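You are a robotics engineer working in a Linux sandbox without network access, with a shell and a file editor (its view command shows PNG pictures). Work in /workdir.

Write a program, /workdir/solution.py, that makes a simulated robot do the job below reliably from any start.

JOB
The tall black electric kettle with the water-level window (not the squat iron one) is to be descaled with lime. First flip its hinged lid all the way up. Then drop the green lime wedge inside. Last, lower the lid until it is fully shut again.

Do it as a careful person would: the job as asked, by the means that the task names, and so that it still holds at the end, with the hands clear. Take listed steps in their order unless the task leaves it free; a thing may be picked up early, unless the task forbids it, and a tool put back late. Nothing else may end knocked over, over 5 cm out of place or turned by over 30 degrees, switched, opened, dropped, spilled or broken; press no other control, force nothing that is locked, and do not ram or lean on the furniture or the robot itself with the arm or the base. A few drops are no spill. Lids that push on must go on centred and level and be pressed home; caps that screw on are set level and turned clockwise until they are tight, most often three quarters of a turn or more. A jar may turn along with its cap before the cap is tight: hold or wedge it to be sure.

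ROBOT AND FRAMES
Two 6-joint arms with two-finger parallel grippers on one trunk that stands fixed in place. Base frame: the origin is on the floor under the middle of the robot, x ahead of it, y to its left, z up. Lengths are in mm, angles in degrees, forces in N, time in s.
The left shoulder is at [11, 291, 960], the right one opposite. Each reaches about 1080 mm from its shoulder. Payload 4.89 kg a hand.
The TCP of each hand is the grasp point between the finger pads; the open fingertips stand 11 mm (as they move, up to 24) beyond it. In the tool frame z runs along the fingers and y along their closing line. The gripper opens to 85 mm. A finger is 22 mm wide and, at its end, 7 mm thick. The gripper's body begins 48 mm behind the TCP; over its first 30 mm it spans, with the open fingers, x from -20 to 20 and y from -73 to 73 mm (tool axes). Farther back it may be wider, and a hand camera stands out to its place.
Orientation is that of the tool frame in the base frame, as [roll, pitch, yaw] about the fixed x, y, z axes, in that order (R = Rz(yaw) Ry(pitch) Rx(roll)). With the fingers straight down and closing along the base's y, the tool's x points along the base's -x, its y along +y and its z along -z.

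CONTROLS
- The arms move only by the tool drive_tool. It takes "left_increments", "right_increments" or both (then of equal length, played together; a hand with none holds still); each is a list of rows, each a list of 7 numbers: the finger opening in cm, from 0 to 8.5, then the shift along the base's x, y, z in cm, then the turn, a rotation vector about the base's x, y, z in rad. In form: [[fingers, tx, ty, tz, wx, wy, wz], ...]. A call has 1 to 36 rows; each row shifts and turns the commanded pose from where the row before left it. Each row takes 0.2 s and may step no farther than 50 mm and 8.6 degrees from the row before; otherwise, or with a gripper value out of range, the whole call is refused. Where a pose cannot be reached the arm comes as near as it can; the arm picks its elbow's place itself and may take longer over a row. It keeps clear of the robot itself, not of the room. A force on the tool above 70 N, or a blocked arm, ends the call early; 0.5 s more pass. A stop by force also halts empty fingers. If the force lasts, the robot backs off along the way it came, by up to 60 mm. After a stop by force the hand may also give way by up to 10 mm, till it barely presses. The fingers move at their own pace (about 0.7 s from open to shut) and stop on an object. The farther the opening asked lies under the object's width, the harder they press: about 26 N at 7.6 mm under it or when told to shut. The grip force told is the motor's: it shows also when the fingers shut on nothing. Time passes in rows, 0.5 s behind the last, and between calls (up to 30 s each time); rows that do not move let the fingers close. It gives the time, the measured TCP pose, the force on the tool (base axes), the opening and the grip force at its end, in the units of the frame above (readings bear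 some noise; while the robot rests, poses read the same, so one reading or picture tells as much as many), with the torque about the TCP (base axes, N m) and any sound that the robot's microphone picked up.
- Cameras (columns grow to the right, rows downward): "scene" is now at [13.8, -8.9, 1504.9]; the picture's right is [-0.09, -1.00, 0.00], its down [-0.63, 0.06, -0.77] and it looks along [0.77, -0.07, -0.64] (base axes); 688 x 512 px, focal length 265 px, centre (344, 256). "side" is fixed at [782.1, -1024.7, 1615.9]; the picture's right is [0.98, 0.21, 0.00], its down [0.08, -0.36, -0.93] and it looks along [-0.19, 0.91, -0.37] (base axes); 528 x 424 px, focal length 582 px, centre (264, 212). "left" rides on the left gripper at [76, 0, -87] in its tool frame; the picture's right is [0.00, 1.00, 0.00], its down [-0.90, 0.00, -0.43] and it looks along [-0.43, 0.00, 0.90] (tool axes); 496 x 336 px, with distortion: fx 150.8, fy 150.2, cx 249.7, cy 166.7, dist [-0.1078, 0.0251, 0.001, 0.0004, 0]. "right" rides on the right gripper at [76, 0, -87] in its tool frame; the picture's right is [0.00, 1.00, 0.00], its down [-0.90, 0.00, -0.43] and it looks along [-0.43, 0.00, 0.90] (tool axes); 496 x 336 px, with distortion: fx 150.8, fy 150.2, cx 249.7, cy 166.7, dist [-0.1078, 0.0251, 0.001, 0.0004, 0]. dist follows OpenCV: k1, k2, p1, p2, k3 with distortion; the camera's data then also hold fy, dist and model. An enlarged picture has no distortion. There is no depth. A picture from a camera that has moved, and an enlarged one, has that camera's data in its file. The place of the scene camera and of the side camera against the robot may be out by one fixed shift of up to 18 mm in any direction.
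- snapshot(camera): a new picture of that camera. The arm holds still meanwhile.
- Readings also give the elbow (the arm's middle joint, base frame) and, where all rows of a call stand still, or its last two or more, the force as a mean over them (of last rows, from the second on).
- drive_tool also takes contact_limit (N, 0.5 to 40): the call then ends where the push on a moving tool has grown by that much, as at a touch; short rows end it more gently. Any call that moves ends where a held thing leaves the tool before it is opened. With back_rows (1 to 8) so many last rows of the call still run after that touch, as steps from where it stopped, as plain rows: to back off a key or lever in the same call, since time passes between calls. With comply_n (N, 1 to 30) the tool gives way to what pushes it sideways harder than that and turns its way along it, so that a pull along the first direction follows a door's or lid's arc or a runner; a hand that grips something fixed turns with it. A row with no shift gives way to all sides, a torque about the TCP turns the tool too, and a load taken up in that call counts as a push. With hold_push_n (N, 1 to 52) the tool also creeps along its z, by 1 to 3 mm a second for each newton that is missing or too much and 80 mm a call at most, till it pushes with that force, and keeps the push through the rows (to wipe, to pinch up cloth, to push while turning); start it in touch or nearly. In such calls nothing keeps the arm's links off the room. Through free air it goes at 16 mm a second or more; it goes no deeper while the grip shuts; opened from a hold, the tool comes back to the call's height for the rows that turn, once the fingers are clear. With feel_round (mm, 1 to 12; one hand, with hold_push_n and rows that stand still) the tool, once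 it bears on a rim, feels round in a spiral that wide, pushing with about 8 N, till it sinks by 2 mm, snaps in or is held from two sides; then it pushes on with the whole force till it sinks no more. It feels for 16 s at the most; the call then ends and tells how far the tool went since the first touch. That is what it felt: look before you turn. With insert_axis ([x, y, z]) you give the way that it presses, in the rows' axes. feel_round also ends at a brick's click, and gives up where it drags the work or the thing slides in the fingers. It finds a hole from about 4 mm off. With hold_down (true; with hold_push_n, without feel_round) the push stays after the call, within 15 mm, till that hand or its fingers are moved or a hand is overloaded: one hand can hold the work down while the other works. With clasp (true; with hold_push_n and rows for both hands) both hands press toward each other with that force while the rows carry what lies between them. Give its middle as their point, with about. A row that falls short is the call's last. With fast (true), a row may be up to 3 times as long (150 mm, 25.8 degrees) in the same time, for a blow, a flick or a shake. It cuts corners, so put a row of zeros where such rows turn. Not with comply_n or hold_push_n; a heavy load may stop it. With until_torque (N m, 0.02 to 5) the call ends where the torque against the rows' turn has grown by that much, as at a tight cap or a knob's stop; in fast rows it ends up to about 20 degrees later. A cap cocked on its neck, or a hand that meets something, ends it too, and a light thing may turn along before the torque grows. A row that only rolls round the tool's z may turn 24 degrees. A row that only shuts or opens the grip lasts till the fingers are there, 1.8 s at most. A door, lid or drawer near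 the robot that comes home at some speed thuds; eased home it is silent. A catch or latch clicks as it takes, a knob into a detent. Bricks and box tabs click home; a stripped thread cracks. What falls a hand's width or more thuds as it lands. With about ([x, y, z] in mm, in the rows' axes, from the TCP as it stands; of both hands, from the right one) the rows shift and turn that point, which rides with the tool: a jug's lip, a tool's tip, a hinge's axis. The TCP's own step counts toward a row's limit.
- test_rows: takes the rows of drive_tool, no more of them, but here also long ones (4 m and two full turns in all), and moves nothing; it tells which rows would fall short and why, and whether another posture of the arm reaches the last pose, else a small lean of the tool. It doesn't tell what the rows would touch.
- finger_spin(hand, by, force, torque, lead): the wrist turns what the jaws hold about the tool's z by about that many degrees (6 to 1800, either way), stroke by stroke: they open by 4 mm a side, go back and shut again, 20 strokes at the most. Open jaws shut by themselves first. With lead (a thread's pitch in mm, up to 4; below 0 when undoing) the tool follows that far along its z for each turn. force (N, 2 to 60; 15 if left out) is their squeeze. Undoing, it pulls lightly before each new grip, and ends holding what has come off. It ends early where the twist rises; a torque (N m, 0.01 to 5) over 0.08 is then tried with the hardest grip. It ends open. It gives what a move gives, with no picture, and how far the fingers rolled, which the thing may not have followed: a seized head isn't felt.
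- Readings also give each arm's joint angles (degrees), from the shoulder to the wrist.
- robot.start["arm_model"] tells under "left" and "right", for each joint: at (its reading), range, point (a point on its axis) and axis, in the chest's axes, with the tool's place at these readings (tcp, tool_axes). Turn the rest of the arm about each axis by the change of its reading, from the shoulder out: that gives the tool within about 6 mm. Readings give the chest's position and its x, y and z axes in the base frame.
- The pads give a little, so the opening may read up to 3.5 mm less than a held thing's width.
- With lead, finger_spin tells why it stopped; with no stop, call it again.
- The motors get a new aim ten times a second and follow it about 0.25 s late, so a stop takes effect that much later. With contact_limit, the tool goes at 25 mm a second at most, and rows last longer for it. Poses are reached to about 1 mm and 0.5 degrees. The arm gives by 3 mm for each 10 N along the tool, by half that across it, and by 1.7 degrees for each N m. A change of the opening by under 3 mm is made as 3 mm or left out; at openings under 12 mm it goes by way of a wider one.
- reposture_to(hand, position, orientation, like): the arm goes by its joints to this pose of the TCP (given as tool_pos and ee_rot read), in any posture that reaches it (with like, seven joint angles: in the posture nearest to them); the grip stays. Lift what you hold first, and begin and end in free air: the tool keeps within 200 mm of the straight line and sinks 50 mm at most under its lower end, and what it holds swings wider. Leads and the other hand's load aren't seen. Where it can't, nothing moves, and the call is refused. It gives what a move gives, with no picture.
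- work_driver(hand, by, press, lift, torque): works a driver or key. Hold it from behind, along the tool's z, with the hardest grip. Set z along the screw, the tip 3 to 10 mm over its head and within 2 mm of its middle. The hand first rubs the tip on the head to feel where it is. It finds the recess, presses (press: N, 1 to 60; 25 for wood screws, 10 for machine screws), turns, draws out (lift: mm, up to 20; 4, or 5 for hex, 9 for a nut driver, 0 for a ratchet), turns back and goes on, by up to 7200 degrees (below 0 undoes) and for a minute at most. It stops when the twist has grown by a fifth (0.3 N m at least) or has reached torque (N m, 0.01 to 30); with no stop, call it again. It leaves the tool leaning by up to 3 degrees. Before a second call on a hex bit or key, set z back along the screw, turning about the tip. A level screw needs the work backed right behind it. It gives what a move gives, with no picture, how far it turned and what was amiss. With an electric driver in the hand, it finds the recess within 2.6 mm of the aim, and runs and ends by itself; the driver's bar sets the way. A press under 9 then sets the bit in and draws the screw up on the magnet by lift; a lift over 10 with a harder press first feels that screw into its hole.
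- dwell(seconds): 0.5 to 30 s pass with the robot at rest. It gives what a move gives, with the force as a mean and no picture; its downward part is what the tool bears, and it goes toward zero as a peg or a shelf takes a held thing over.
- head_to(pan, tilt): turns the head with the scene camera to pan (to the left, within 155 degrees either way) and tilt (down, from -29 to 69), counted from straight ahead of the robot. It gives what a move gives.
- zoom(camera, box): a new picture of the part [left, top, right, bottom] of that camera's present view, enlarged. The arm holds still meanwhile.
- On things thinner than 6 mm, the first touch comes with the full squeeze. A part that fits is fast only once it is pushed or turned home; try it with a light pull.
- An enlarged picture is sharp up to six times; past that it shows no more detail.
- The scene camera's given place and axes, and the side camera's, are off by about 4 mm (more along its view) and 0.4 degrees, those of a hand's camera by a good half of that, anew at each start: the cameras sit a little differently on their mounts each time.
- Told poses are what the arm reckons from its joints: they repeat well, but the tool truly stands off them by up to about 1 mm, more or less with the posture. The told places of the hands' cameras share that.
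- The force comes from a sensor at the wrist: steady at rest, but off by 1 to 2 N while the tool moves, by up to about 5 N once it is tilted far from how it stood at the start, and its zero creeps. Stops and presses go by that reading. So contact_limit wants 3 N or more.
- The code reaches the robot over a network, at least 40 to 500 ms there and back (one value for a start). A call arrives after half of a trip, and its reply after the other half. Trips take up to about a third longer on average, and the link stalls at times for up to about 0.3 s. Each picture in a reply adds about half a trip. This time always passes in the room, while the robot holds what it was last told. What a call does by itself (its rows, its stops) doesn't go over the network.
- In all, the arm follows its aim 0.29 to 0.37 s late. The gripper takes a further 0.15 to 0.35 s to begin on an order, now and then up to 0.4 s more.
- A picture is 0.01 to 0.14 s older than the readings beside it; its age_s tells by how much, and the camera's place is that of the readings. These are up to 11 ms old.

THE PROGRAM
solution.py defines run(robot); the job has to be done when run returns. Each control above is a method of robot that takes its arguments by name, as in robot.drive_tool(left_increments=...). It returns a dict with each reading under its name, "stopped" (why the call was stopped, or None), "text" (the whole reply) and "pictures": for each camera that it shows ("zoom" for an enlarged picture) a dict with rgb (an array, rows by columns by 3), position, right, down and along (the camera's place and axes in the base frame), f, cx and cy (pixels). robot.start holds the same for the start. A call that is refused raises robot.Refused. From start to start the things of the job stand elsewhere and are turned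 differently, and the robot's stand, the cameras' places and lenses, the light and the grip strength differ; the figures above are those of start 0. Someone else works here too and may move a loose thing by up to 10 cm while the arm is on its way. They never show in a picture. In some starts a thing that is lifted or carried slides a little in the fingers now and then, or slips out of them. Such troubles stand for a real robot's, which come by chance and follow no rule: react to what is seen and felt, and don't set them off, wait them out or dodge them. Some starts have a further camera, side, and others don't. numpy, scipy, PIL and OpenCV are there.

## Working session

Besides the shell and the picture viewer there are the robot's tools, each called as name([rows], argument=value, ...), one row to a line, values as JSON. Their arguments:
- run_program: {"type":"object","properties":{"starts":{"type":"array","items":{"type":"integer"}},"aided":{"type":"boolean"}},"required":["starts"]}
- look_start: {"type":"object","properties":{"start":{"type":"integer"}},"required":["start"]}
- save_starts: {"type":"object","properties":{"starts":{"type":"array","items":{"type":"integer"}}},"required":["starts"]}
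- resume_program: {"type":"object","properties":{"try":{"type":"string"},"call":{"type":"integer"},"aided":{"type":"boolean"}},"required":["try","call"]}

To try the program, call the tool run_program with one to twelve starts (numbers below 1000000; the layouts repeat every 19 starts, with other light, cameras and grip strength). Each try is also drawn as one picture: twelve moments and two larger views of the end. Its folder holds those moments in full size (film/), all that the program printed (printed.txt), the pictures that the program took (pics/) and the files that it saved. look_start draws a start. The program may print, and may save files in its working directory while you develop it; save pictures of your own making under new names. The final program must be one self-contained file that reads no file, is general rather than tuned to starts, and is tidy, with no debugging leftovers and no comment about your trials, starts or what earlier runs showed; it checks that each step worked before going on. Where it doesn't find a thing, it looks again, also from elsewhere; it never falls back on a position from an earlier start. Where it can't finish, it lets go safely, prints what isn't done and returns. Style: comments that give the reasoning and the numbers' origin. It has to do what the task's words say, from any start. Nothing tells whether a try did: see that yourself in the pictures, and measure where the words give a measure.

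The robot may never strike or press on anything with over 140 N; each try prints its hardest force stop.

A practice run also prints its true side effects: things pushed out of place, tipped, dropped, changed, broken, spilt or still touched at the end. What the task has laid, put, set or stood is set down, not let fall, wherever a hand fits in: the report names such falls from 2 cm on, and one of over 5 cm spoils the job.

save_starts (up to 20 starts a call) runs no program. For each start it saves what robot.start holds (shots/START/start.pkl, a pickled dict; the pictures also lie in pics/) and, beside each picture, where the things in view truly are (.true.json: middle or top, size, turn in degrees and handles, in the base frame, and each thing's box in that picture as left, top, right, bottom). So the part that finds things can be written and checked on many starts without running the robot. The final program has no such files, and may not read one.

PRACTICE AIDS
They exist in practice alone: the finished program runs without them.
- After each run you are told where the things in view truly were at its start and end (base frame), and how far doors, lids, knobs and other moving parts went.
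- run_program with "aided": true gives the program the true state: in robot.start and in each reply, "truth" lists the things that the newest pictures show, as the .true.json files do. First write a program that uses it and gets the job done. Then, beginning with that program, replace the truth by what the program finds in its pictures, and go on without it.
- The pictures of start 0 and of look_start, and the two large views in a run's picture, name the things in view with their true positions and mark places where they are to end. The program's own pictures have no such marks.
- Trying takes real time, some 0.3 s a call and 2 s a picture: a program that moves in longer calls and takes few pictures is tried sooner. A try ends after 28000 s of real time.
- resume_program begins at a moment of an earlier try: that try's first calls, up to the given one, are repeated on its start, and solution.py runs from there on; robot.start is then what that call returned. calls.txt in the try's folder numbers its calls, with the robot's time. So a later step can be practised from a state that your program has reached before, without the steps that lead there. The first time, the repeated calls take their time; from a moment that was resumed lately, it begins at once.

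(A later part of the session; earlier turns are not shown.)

View /workdir/dev/ov0.png

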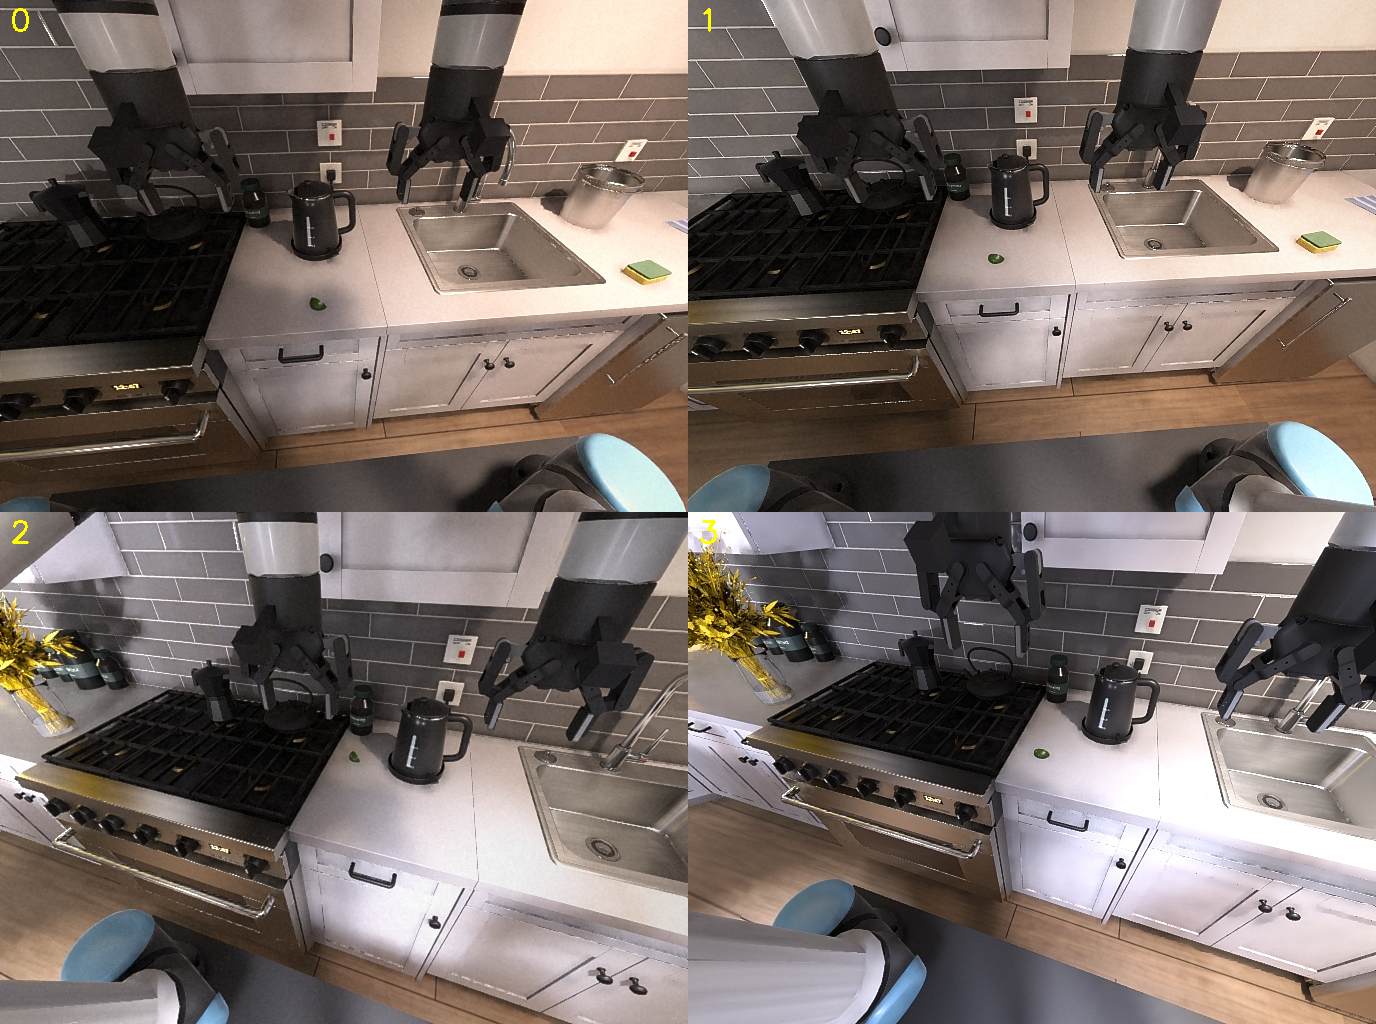

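View /workdir/dev/ov1.png

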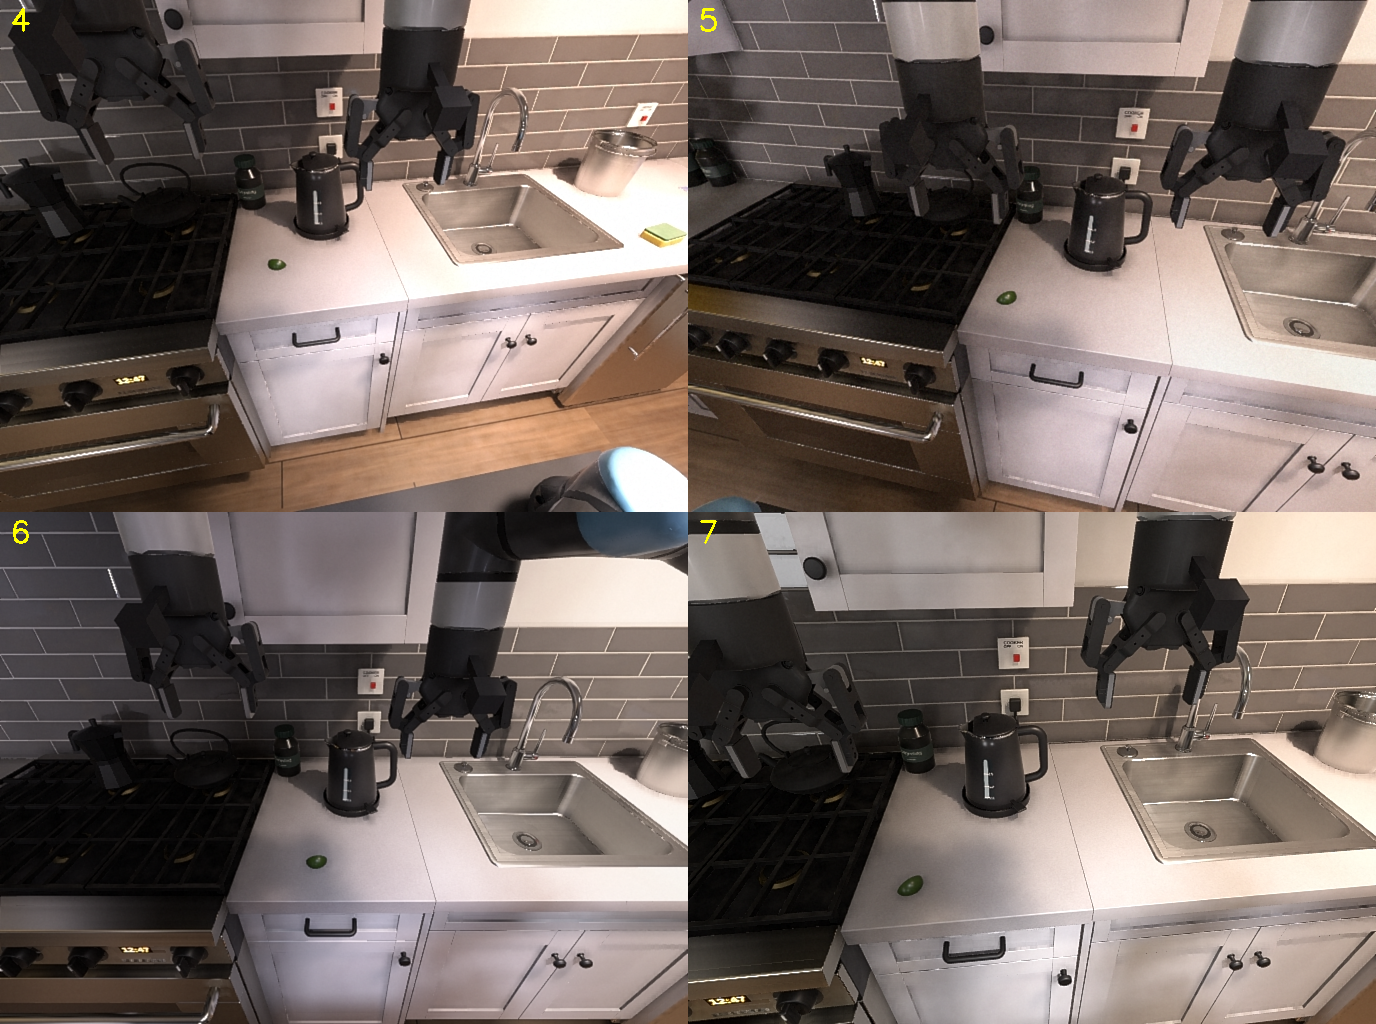

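View /workdir/dev/ov2.png

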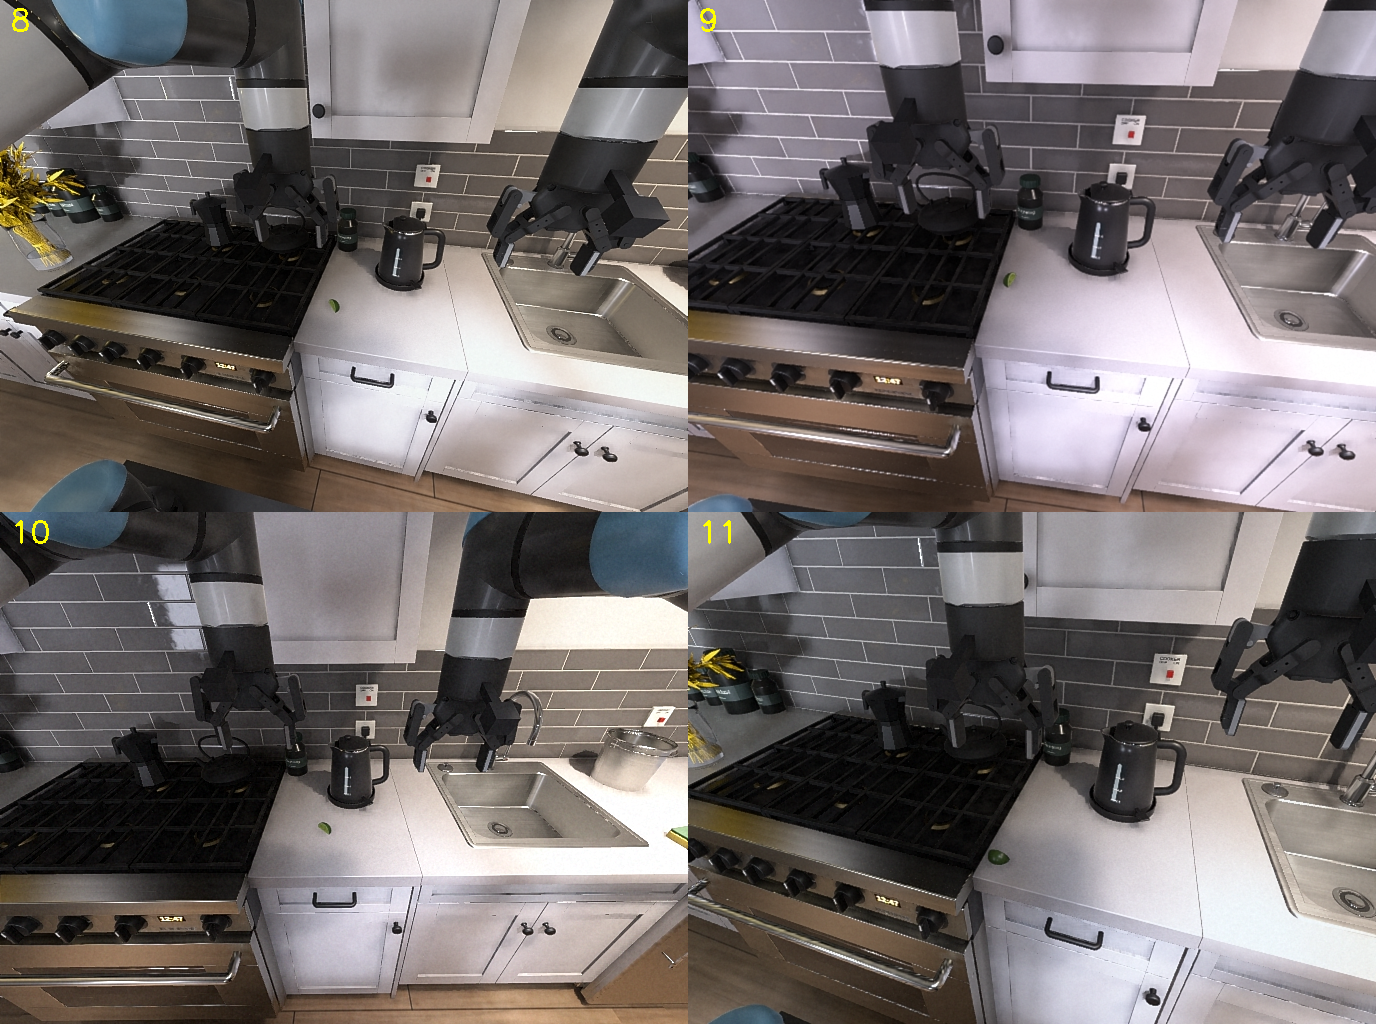

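View /workdir/dev/ov3.png

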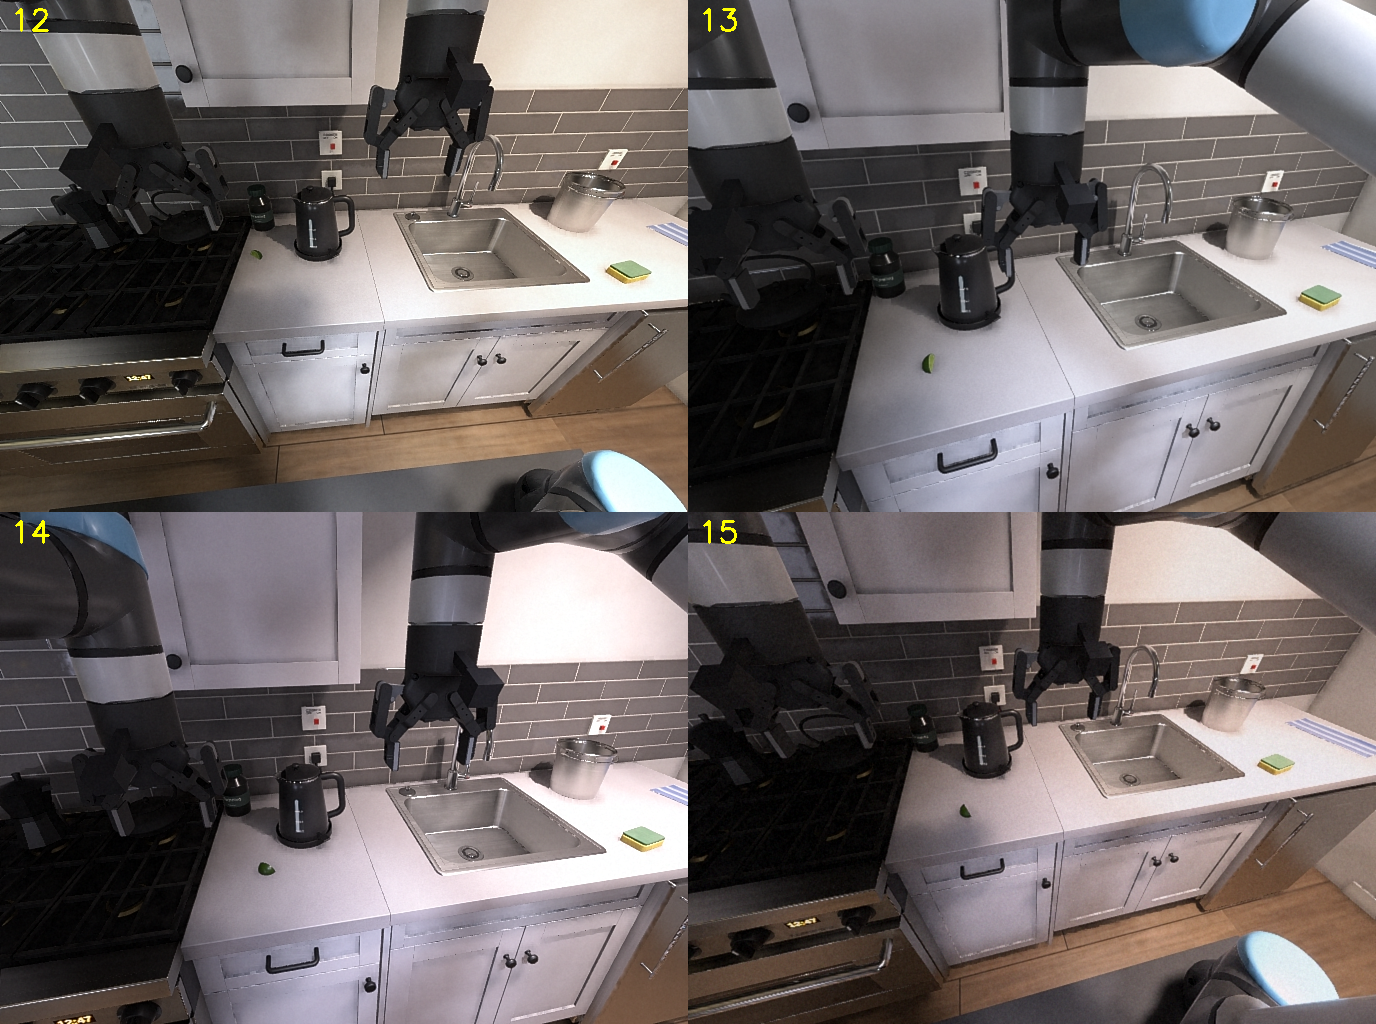

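View /workdir/dev/ov4.png

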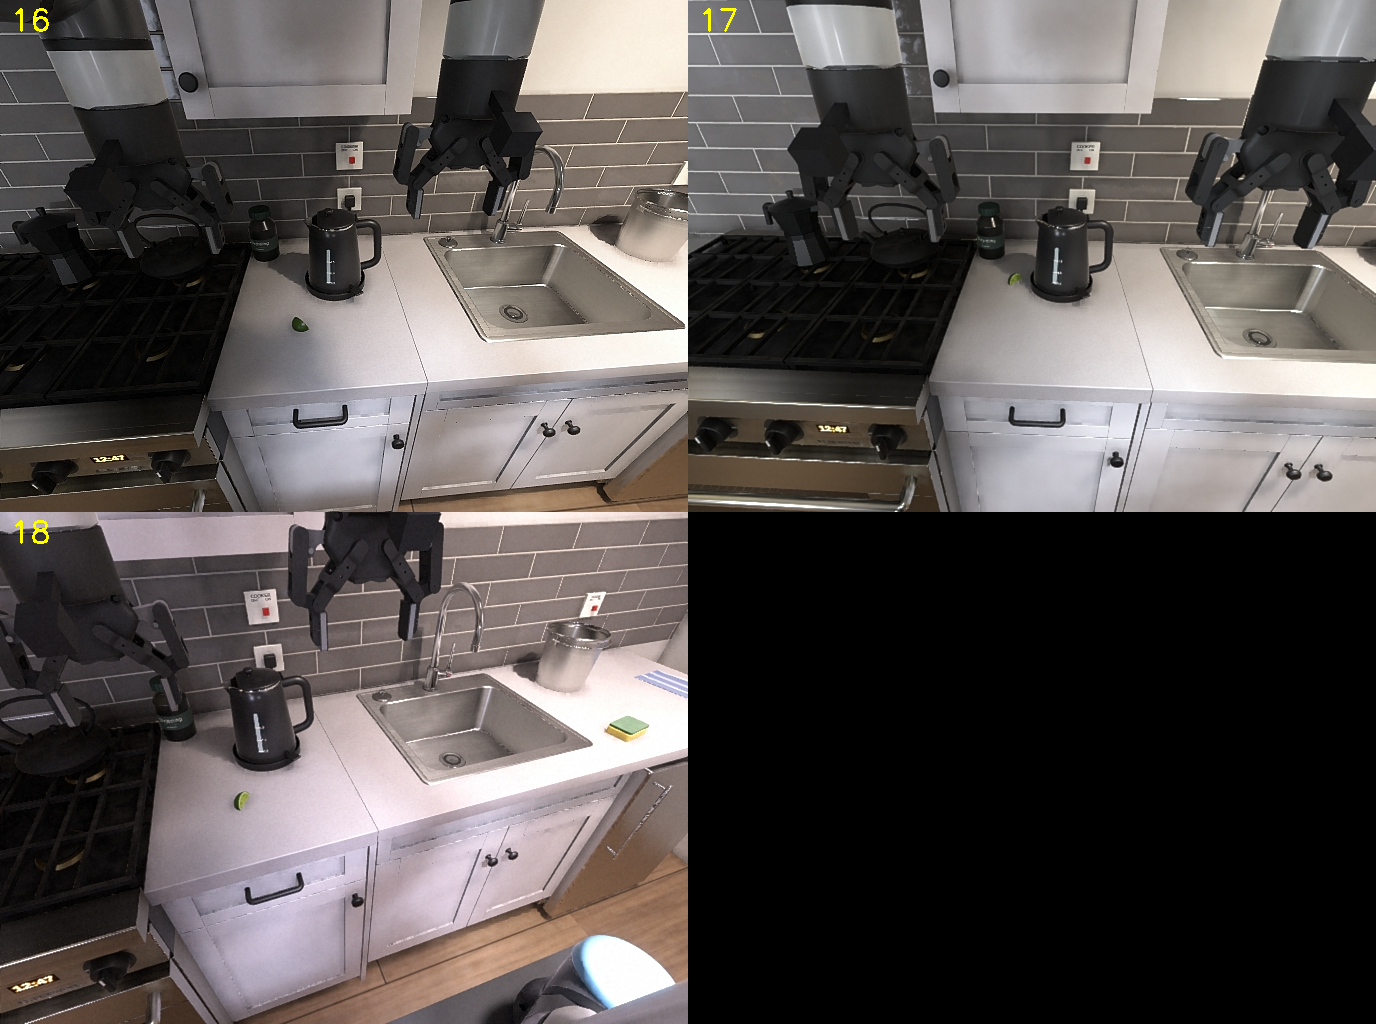

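```bash
cd /workdir; cat > solution.py <<'E'
import numpy as np
def run(robot):
    print(robot.start.get('truth'))
    r=robot.zoom(camera='scene',box=[275,165,375,265]); print(r['text']); print({k:v for k,v in r['pictures']['zoom'].items() if k!='rgb'}, r['pictures']['zoom']['rgb'].shape)
    r=robot.zoom(camera='side',box=[320,205,430,290])
    r=robot.zoom(camera='side',box=[290,210,480,380])
    r=robot.zoom(camera='side',box=[200,285,288,355])
    r=robot.zoom(camera='scene',box=[260,260,375,345])
    r=robot.drive_tool(left_increments=[[8.5,0,0,0.5,0,0,0]]*2); print(r['text']); print(r.keys(), r['pictures'].keys())
    r=robot.test_rows(left_increments=[[8.5,60,0,0.5,0,0,0]]); print(r)
    r=robot.head_to(pan=0,tilt=30); print(r['text'], r['pictures'].keys())
    r=robot.dwell(seconds=0.5); print(r['text'], r['pictures'].keys())
    r=robot.snapshot(camera='left'); print(r['text'], r['pictures'].keys())
E
```

```text
(no output)
```

run_program(starts=[0], aided=true)

```text
start 0: the program ran to its end; ended at 5 s after 10 calls; force stops 0; side effects: none; picture: runs/002_start0/film.png
truly, at the start (base frame, mm): kettle lid middle [771.0, 14.0, 1130.0], turned to -0.0 degrees (shut 0.0, open 82.0); lime wedge middle [491.0, 24.0, 928.0], turned -126.0 degrees; kettle middle [770.0, -14.0, 1029.0], turned -90.0 degrees
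truly, at the end (base frame, mm): kettle lid middle [771.0, 14.0, 1130.0], turned to -0.0 degrees (shut 0.0, open 82.0); lime wedge middle [491.0, 24.0, 928.0], turned -126.0 degrees; kettle middle [770.0, -14.0, 1029.0], turned -90.0 degrees
truly, parts that move: kettle lid turns from 0 (shut) to 82 (open) degrees: -0 at the start, -0 to -0 on the way, -0 at the end
'truth', 'pictures']) dict_keys([])
{'stopped': None, 'text': 'left hand would fall short: row 1 (row 1: joint 3 at its end (1 is at the shoulder); short by 284.0 mm and 0.0 degrees; no clear posture reaches the last pose from here)', 'left hand would fall short': 'row 1 (row 1: joint 3 at its end (1 is at the shoulder); short by 284.0 mm and 0.0 degrees; no clear posture reaches the last pose from here)', 'truth': [{'name': 'kettle lid', 'centre': [771.0, 14.0, 1130.0], 'handles': [[770.0, 31.0, 1153.0]], 'moves': 'turns', 'axis': [1.0, 0.0, 0.0], 'pivot': [770.0, -44.0, 1130.0], 'now': -0.0, 'shut_open': [0.0, 82.0]}, {'name': 'lime wedge', 'centre': [491.0, 24.0, 928.0], 'size': [54.0, 26.0, 25.0], 'yaw': -126.0, 'tilt': 0, 'foot_top_z': [915.0, 940.0]}, {'name': 'kettle', 'centre': [770.0, -14.0, 1029.0], 'size': [219.0, 156.0, 196.0], 'yaw': -90.0, 'tilt': 0, 'foot_top_z': [931.0, 1127.0], 'handles': [[770.0, -107.0, 1044.0]]}], 'pictures': {}}
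t: 3.5
left_tool_pos: [350.0, 167.2, 1327.8]
left_ee_rot: [-180.0, 0.0, 180.0]
left_wrist_force: [0.3, -0.4, 0.0]
left_torque: [0.06, 0.05, 0.0]
left_finger_gap: 85.1
left_finger_force: 0.1
left_joint angles: [20.7, -11.0, 0.0, 71.5, 60.5, 90.0, 20.7]
left_elbow: [-18.2, 442.0, 1377.0]
right_tool_pos: [347.5, -173.3, 1317.9]
right_ee_rot: [179.9, 0.0, 179.9]
right_wrist_force: [0.1, -0.1, 0.1]
right_torque: [0.01, 0.02, -0.01]
right_finger_gap: 85.1
right_finger_force: 0.0
right_joint angles: [19.8, -12.5, 0.0, 74.4, 62.0, 89.9, 20.0]
right_elbow: [-29.0, -445.0, 1375.0]
chest position: [0.1, 0.1, 960.0]
chest axes: [[1.0, 0.0, 0.0], [0.0, 1.0, 0.0], [0.0, 0.0, 1.0]]
head pan, tilt: [0.1, 30.0] dict_keys([])
t: 4.6
left_tool_pos: [350.0, 167.2, 1327.8]
left_ee_rot: [-180.0, 0.0, 180.0]
left_wrist_force: [0.2, -0.4, 0.1]
left_mean force: [0.21, -0.28, 0.09]
left_torque: [0.06, 0.03, 0.0]
left_finger_gap: 85.1
left_finger_force: 0.1
left_joint angles: [20.7, -11.0, 0.0, 71.5, 60.5, 90.0, 20.7]
left_elbow: [-18.2, 442.0, 1377.0]
right_tool_pos: [347.5, -173.3, 1317.9]
right_ee_rot: [179.9, 0.0, 179.9]
right_wrist_force: [0.2, -0.2, -0.1]
right_mean force: [0.02, -0.09, -0.1]
right_torque: [0.03, 0.03, 0.0]
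right_finger_gap: 85.1
right_finger_force: 0.0
right_joint angles: [19.8, -12.5, 0.0, 74.4, 62.0, 89.9, 20.0]
right_elbow: [-29.0, -445.0, 1375.0]
chest position: [0.1, 0.1, 960.0]
chest axes: [[1.0, 0.0, 0.0], [0.0, 1.0, 0.0], [0.0, 0.0, 1.0]]
head pan, tilt: [0.1, 30.0] dict_keys([])
taken dict_keys(['left'])
```

```bash
cd /workdir; ls -R runs/002_start0 | head -40; head -c 3000 runs/002_start0/printed.txt; cat runs/002_start0/calls.txt
```

```text
runs/002_start0:
calls.txt
film
film.png
pics
printed.txt
solution.py

runs/002_start0/film:
00_0s.png
01_0s.png
02_0s.png
03_0s.png
04_0s.png
05_0s.png
06_5s.png
07_5s.png
08_5s.png
09_5s.png
10_5s.png
11_5s.png

runs/002_start0/pics:
000_left.json
000_left.png
000_right.json
000_right.png
000_scene.json
000_scene.png
000_side.json
000_side.png
001_zoom.json
001_zoom.png
002_zoom.json
002_zoom.png
003_zoom.json
003_zoom.png
004_zoom.json
004_zoom.png
005_zoom.json
[{'name': 'kettle lid', 'centre': [771.0, 14.0, 1130.0], 'handles': [[770.0, 31.0, 1153.0]], 'moves': 'turns', 'axis': [1.0, 0.0, 0.0], 'pivot': [770.0, -44.0, 1130.0], 'now': -0.0, 'shut_open': [0.0, 82.0]}, {'name': 'lime wedge', 'centre': [491.0, 24.0, 928.0], 'size': [54.0, 26.0, 25.0], 'yaw': -126.0, 'tilt': 0, 'foot_top_z': [915.0, 940.0]}, {'name': 'kettle', 'centre': [770.0, -14.0, 1029.0], 'size': [219.0, 156.0, 196.0], 'yaw': -90.0, 'tilt': 0, 'foot_top_z': [931.0, 1127.0], 'handles': [[770.0, -107.0, 1044.0]]}]
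5.12 times; it has an f, cx and cy of its own
{'position': array([  13.8,   -8.9, 1504.9]), 'right': array([-0.0887, -0.9961,  0.    ]), 'down': array([-0.633 ,  0.0563, -0.7721]), 'along': array([ 0.7691, -0.0684, -0.6355]), 'f': 1358.4, 'cx': 441.3, 'cy': 465.9, 'age_s': 0.035} (512, 688, 3)
t: 2.1
left_tool_pos: [350.0, 167.1, 1327.8]
left_ee_rot: [-180.0, 0.0, 180.0]
left_wrist_force: [0.4, -0.3, 0.1]
left_torque: [0.04, 0.06, -0.01]
left_finger_gap: 85.1
left_finger_force: 0.1
left_joint angles: [20.7, -11.0, 0.0, 71.5, 60.6, 90.0, 20.7]
left_elbow: [-18.2, 442.0, 1377.0]
right_tool_pos: [347.5, -173.3, 1317.9]
right_ee_rot: [179.9, 0.1, 179.9]
right_wrist_force: [-0.1, -0.4, -0.3]
right_torque: [0.05, 0.0, 0.0]
right_finger_gap: 85.1
right_finger_force: 0.1
right_joint angles: [19.8, -12.5, 0.0, 74.4, 62.0, 89.9, 20.0]
right_elbow: [-29.0, -445.0, 1375.0]
left joints allow a turn about the tool's z of: [190.0, -150.0]
chest position: [0.1, 0.1, 960.0]
chest axes: [[1.0, 0.0, 0.0], [0.0, 1.0, 0.0], [0.0, 0.0, 1.0]]
head pan, tilt: [-5.1, 39.5]
dict_keys(['stopped', 'text', 't', 'left_tool_pos', 'left_ee_rot', 'left_wrist_force', 'left_torque', 'left_finger_gap', 'left_finger_force', 'left_joint angles', 'left_elbow', 'right_tool_pos', 'right_ee_rot', 'right_wrist_force', 'right_torque', 'right_finger_gap', 'right_finger_force', 'right_joint angles', 'right_elbow', "left joints allow a turn about the tool's z of", 'chest position', 'chest axes', 'head pan, tilt', 'truth', 'pictures']) dict_keys([])
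{'stopped': None, 'text': 'left hand would fall short: row 1 (row 1: joint 3 at its end (1 is at the shoulder); short by 284.0 mm and 0.0 degrees; no clear posture reaches the last pose from here)', 'left hand would fall short': 'row 1 (row 1: joint 3 at its end (1 is at the shoulder); short by 284.0 mm and 0.0 degrees; no clear posture reaches the last pose from here)', 'truth': [{'name': 'kettle lid', 'centre': [771.0, 14.0, 1130.0], 'handles': [[770.0, 31.0, 1153.0]], 'moves': 'turns', 'axis': [1.0, 0.0, 0.0], 'pivot': [770.0, -44.0, 1130.0], 'now': -0.0, 'shut_open': [0.0, 82.0]}, {'name': 'lime wedge', 'centre': [491.0, 24.0, 928.0], 'size': [54.0, 26.0, 25.0], 'yaw': -126.0, 'tilt': 0, 'foot_top_z': [915.0, 940.0]}, {'name': 'kettle', 'centre': [770.0, -14.0, 1029.0], 'size': [219.0, 156.0, 196.0], 'yaw': -90.0, 'tilt': 0, 'foot_top_z': [931.0, 1127.0], 'handles': [[770.0, -107.0, 1044.0]]}], 'pictures': {}}
t: 3.5
left_tool1 0.1 s zoom
2 0.3 s zoom
3 0.5 s zoom
4 0.7 s zoom
5 0.9 s zoom
6 2.1 s drive_tool
7 2.2 s test_rows
8 3.5 s head_to
9 4.6 s dwell
10 4.7 s snapshot
```

View /workdir/runs/002_start0/pics/001_zoom.png

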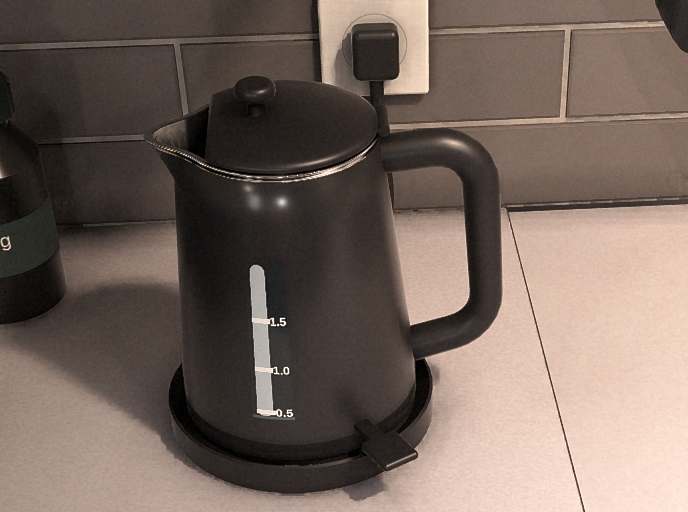

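View /workdir/runs/002_start0/pics/002_zoom.png

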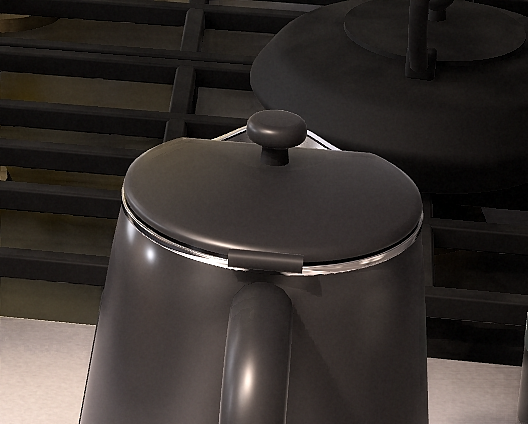

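View /workdir/runs/002_start0/pics/003_zoom.png

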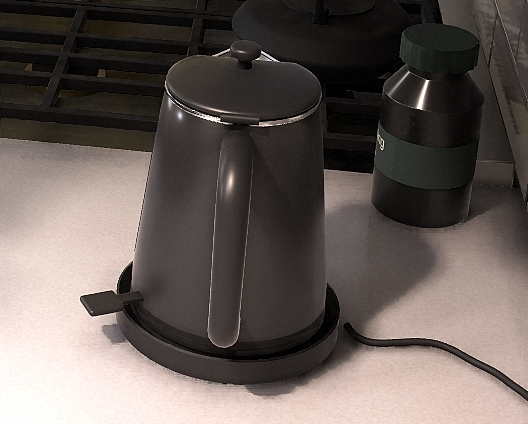

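View /workdir/runs/002_start0/pics/004_zoom.png

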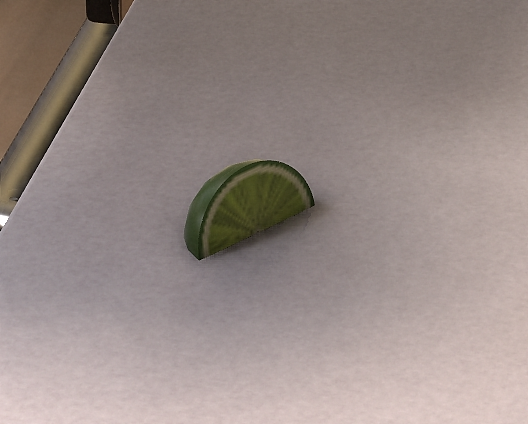

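View /workdir/runs/002_start0/film.png

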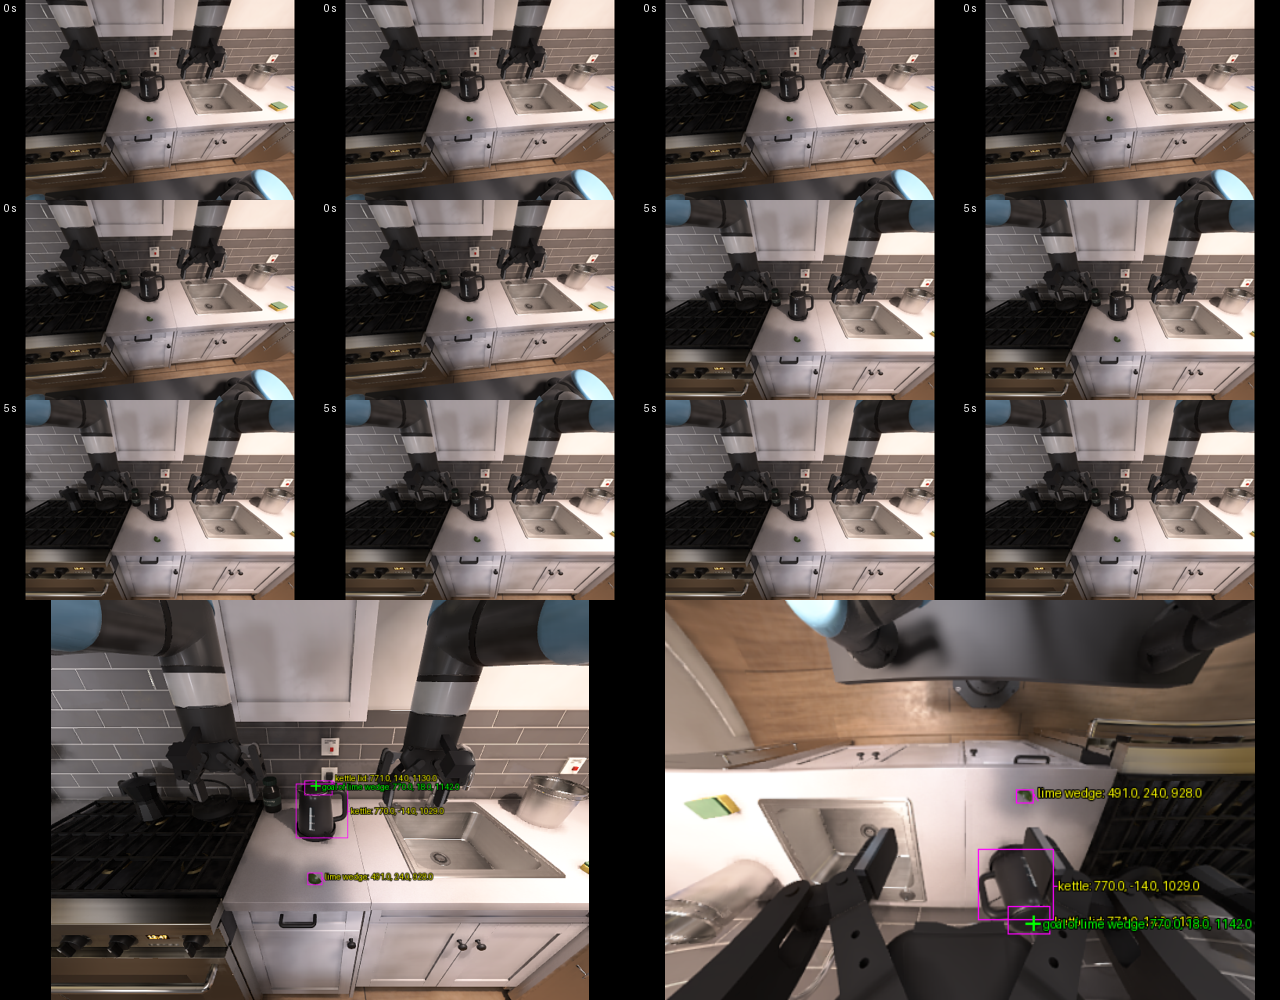

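```bash
cd /workdir; cat > dev/u.py <<'E'
import pickle,json,numpy as np,cv2,glob,os
def load(s): return pickle.load(open(f'/workdir/shots/{s}/start.pkl','rb'))
def truth(s): return {t['name']:t for t in json.load(open(f'/workdir/shots/{s}/pics/000_scene.true.json'))['things']}
def pic(path):
    p=json.load(open(path.replace('.png','.json')))
    p={k:(np.array(v) if isinstance(v,list) else v) for k,v in p.items()}
    p['rgb']=cv2.imread(path)[...,::-1].copy()
    return p
def ray(p,u,v):
    if 'dist' in p and p['dist'] is not None:
        K=np.array([[p['f'],0,p['cx']],[0,p['fy'],p['cy']],[0,0,1]])
        x,y=cv2.undistortPoints(np.array([[[u,v]]],float),K,np.array(p['dist'],float))[0,0]
    else: x,y=(u-p['cx'])/p['f'],(v-p['cy'])/p['f']
    d=p['along']+x*p['right']+y*p['down']
    return p['position'],d/np.linalg.norm(d)
def onz(p,u,v,z):
    o,d=ray(p,u,v); return o+d*(z-o[2])/d[2]
def onx(p,u,v,x):
    o,d=ray(p,u,v); return o+d*(x-o[0])/d[0]
def tri(rays):
    A=0;b=0
    for o,d in rays:
        M=np.eye(3)-np.outer(d,d);A=A+M;b=b+M@o
    X=np.linalg.solve(A,b)
    return X,[round(float(np.linalg.norm(np.cross(X-o,d))),1) for o,d in rays]
np.set_printoptions(precision=1,suppress=True)
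E
cat > dev/m.py <<'E'
from u import *
d=load(0);sc=d['pictures']['scene'];sd=d['pictures']['side']
print('cab corner',tri([ray(sc,376,91),ray(sd,352,131)]))
X=tri([ray(sc,376,91),ray(sd,352,131)])[0]
print('cab left',onx(sc,188,93,X[0]),'side back',onz(sd,527,139,X[2]))
for n,uv in dict(front_l=(206,340),front_m=(386,327),stove_back=(247,222),back=(374,205),bottle=(258,226),sinkfl=(432,293),sinkbl=(397,207)).items(): print(n,onz(sc,*uv,915))
z1=pic('../runs/002_start0/pics/001_zoom.png');z2=pic('../runs/002_start0/pics/002_zoom.png');z3=pic('../runs/002_start0/pics/003_zoom.png')
print('knob',tri([ray(z1,254,89),ray(z2,277,129)]))
print('switch',tri([ray(z1,390,450),ray(z3,100,303)]))
print('bottle foot',onz(z3,420,227,915),onz(z3,372,200,915),onz(z3,468,212,915))
print('bottle top',tri([ray(sc,252,182),ray(z3,440,38)]))
for s in range(19):
    t=truth(s);k=np.array(t['kettle lid']['pivot'])+[0,62,0];print(s,np.array(t['lime wedge']['centre'])-k,t['lime wedge']['yaw'])
E
cd dev; python3 m.py; python3 - <<'E'
from u import *
ims=[load(s)['pictures']['side']['rgb'] for s in (1,2,3,4,5,6)]
cv2.imwrite('sides.png',np.vstack([np.hstack(ims[:3]),np.hstack(ims[3:])])[...,::-1])
for s in range(19): print(s,load(s)['pictures']['side']['position'])
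E
```

```text
cab corner (array([ 732.3, -149.6, 1404.3]), [3.9, 3.9])
cab left [ 732.3  277.5 1409.2] side back [ 978.3 -160.5 1404.3]
front_l [426.  304.4 915. ]
front_m [ 424.  -156.8  915. ]
stove_back [984.3 308.1 915. ]
back [1080.5 -241.5  915. ]
bottle [949.5 257.8 915. ]
sinkfl [ 530.8 -319.3  915. ]
sinkbl [1052.9 -341.6  915. ]
knob (array([ 782.1,   33.1, 1164.4]), [2.2, 2.2])
switch (array([684.2, -36.7, 964.7]), [1.5, 1.5])
bottle foot [953.8 225.1 915. ] [912.2 268.2 915. ] [1000.8  263.6  915. ]
bottle top (array([ 951.5,  241.7, 1101. ]), [0.4, 0.4])
0 [-279.    6. -202.] -126.0
1 [-247.   61. -202.] -104.0
2 [ -18.  207. -202.] -136.0
3 [-212.  185. -202.] -89.0
4 [-188.  147. -202.] -107.0
5 [-245.  195. -202.] -52.0
6 [-261.   91. -202.] -82.0
7 [-281.  170. -202.] -53.0
8 [-202.  199. -202.] 38.0
9 [-137.  248. -202.] 166.0
10 [-183.   85. -202.] 45.0
11 [-303.  250. -202.] -94.0
12 [ -32.  220. -202.] 49.0
13 [-182.  122. -202.] 170.0
14 [-165.  119. -202.] -126.0
15 [-230.   89. -202.] -160.0
16 [-178.  105. -202.] -135.0
17 [  16.  141. -202.] 142.0
18 [-177.   93. -202.] 150.0
0 [  782.1 -1024.7  1615.9]
1 [ 232.7 -658.6 1333.1]
2 [ 850.9  779.5 1330.8]
3 [ 809.9 -739.1 1375.1]
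4 [ 165.1  511.2 1517.7]
5 [ 962.8 -628.6 1427.9]
6 [ 117.1 -637.8 1356.2]
7 [ 433.  -692.3 1486.7]
8 [ 140.2 -590.9 1347.7]
9 [ 742.4 -760.7 1429.9]
10 [ 639.2 -758.7 1417.2]
11 [ 948.3 -579.1 1487.3]
12 [ 174.3 -592.7 1323.3]
13 [ 145.1 -574.5 1492.8]
14 [ 893.7  720.3 1449.6]
15 [ 732.2 -746.5 1380.1]
16 [ 892.1  683.1 1347.4]
17 [ 948.4  716.9 1425.9]
18 [  97.6 -613.8 1355.7]
```

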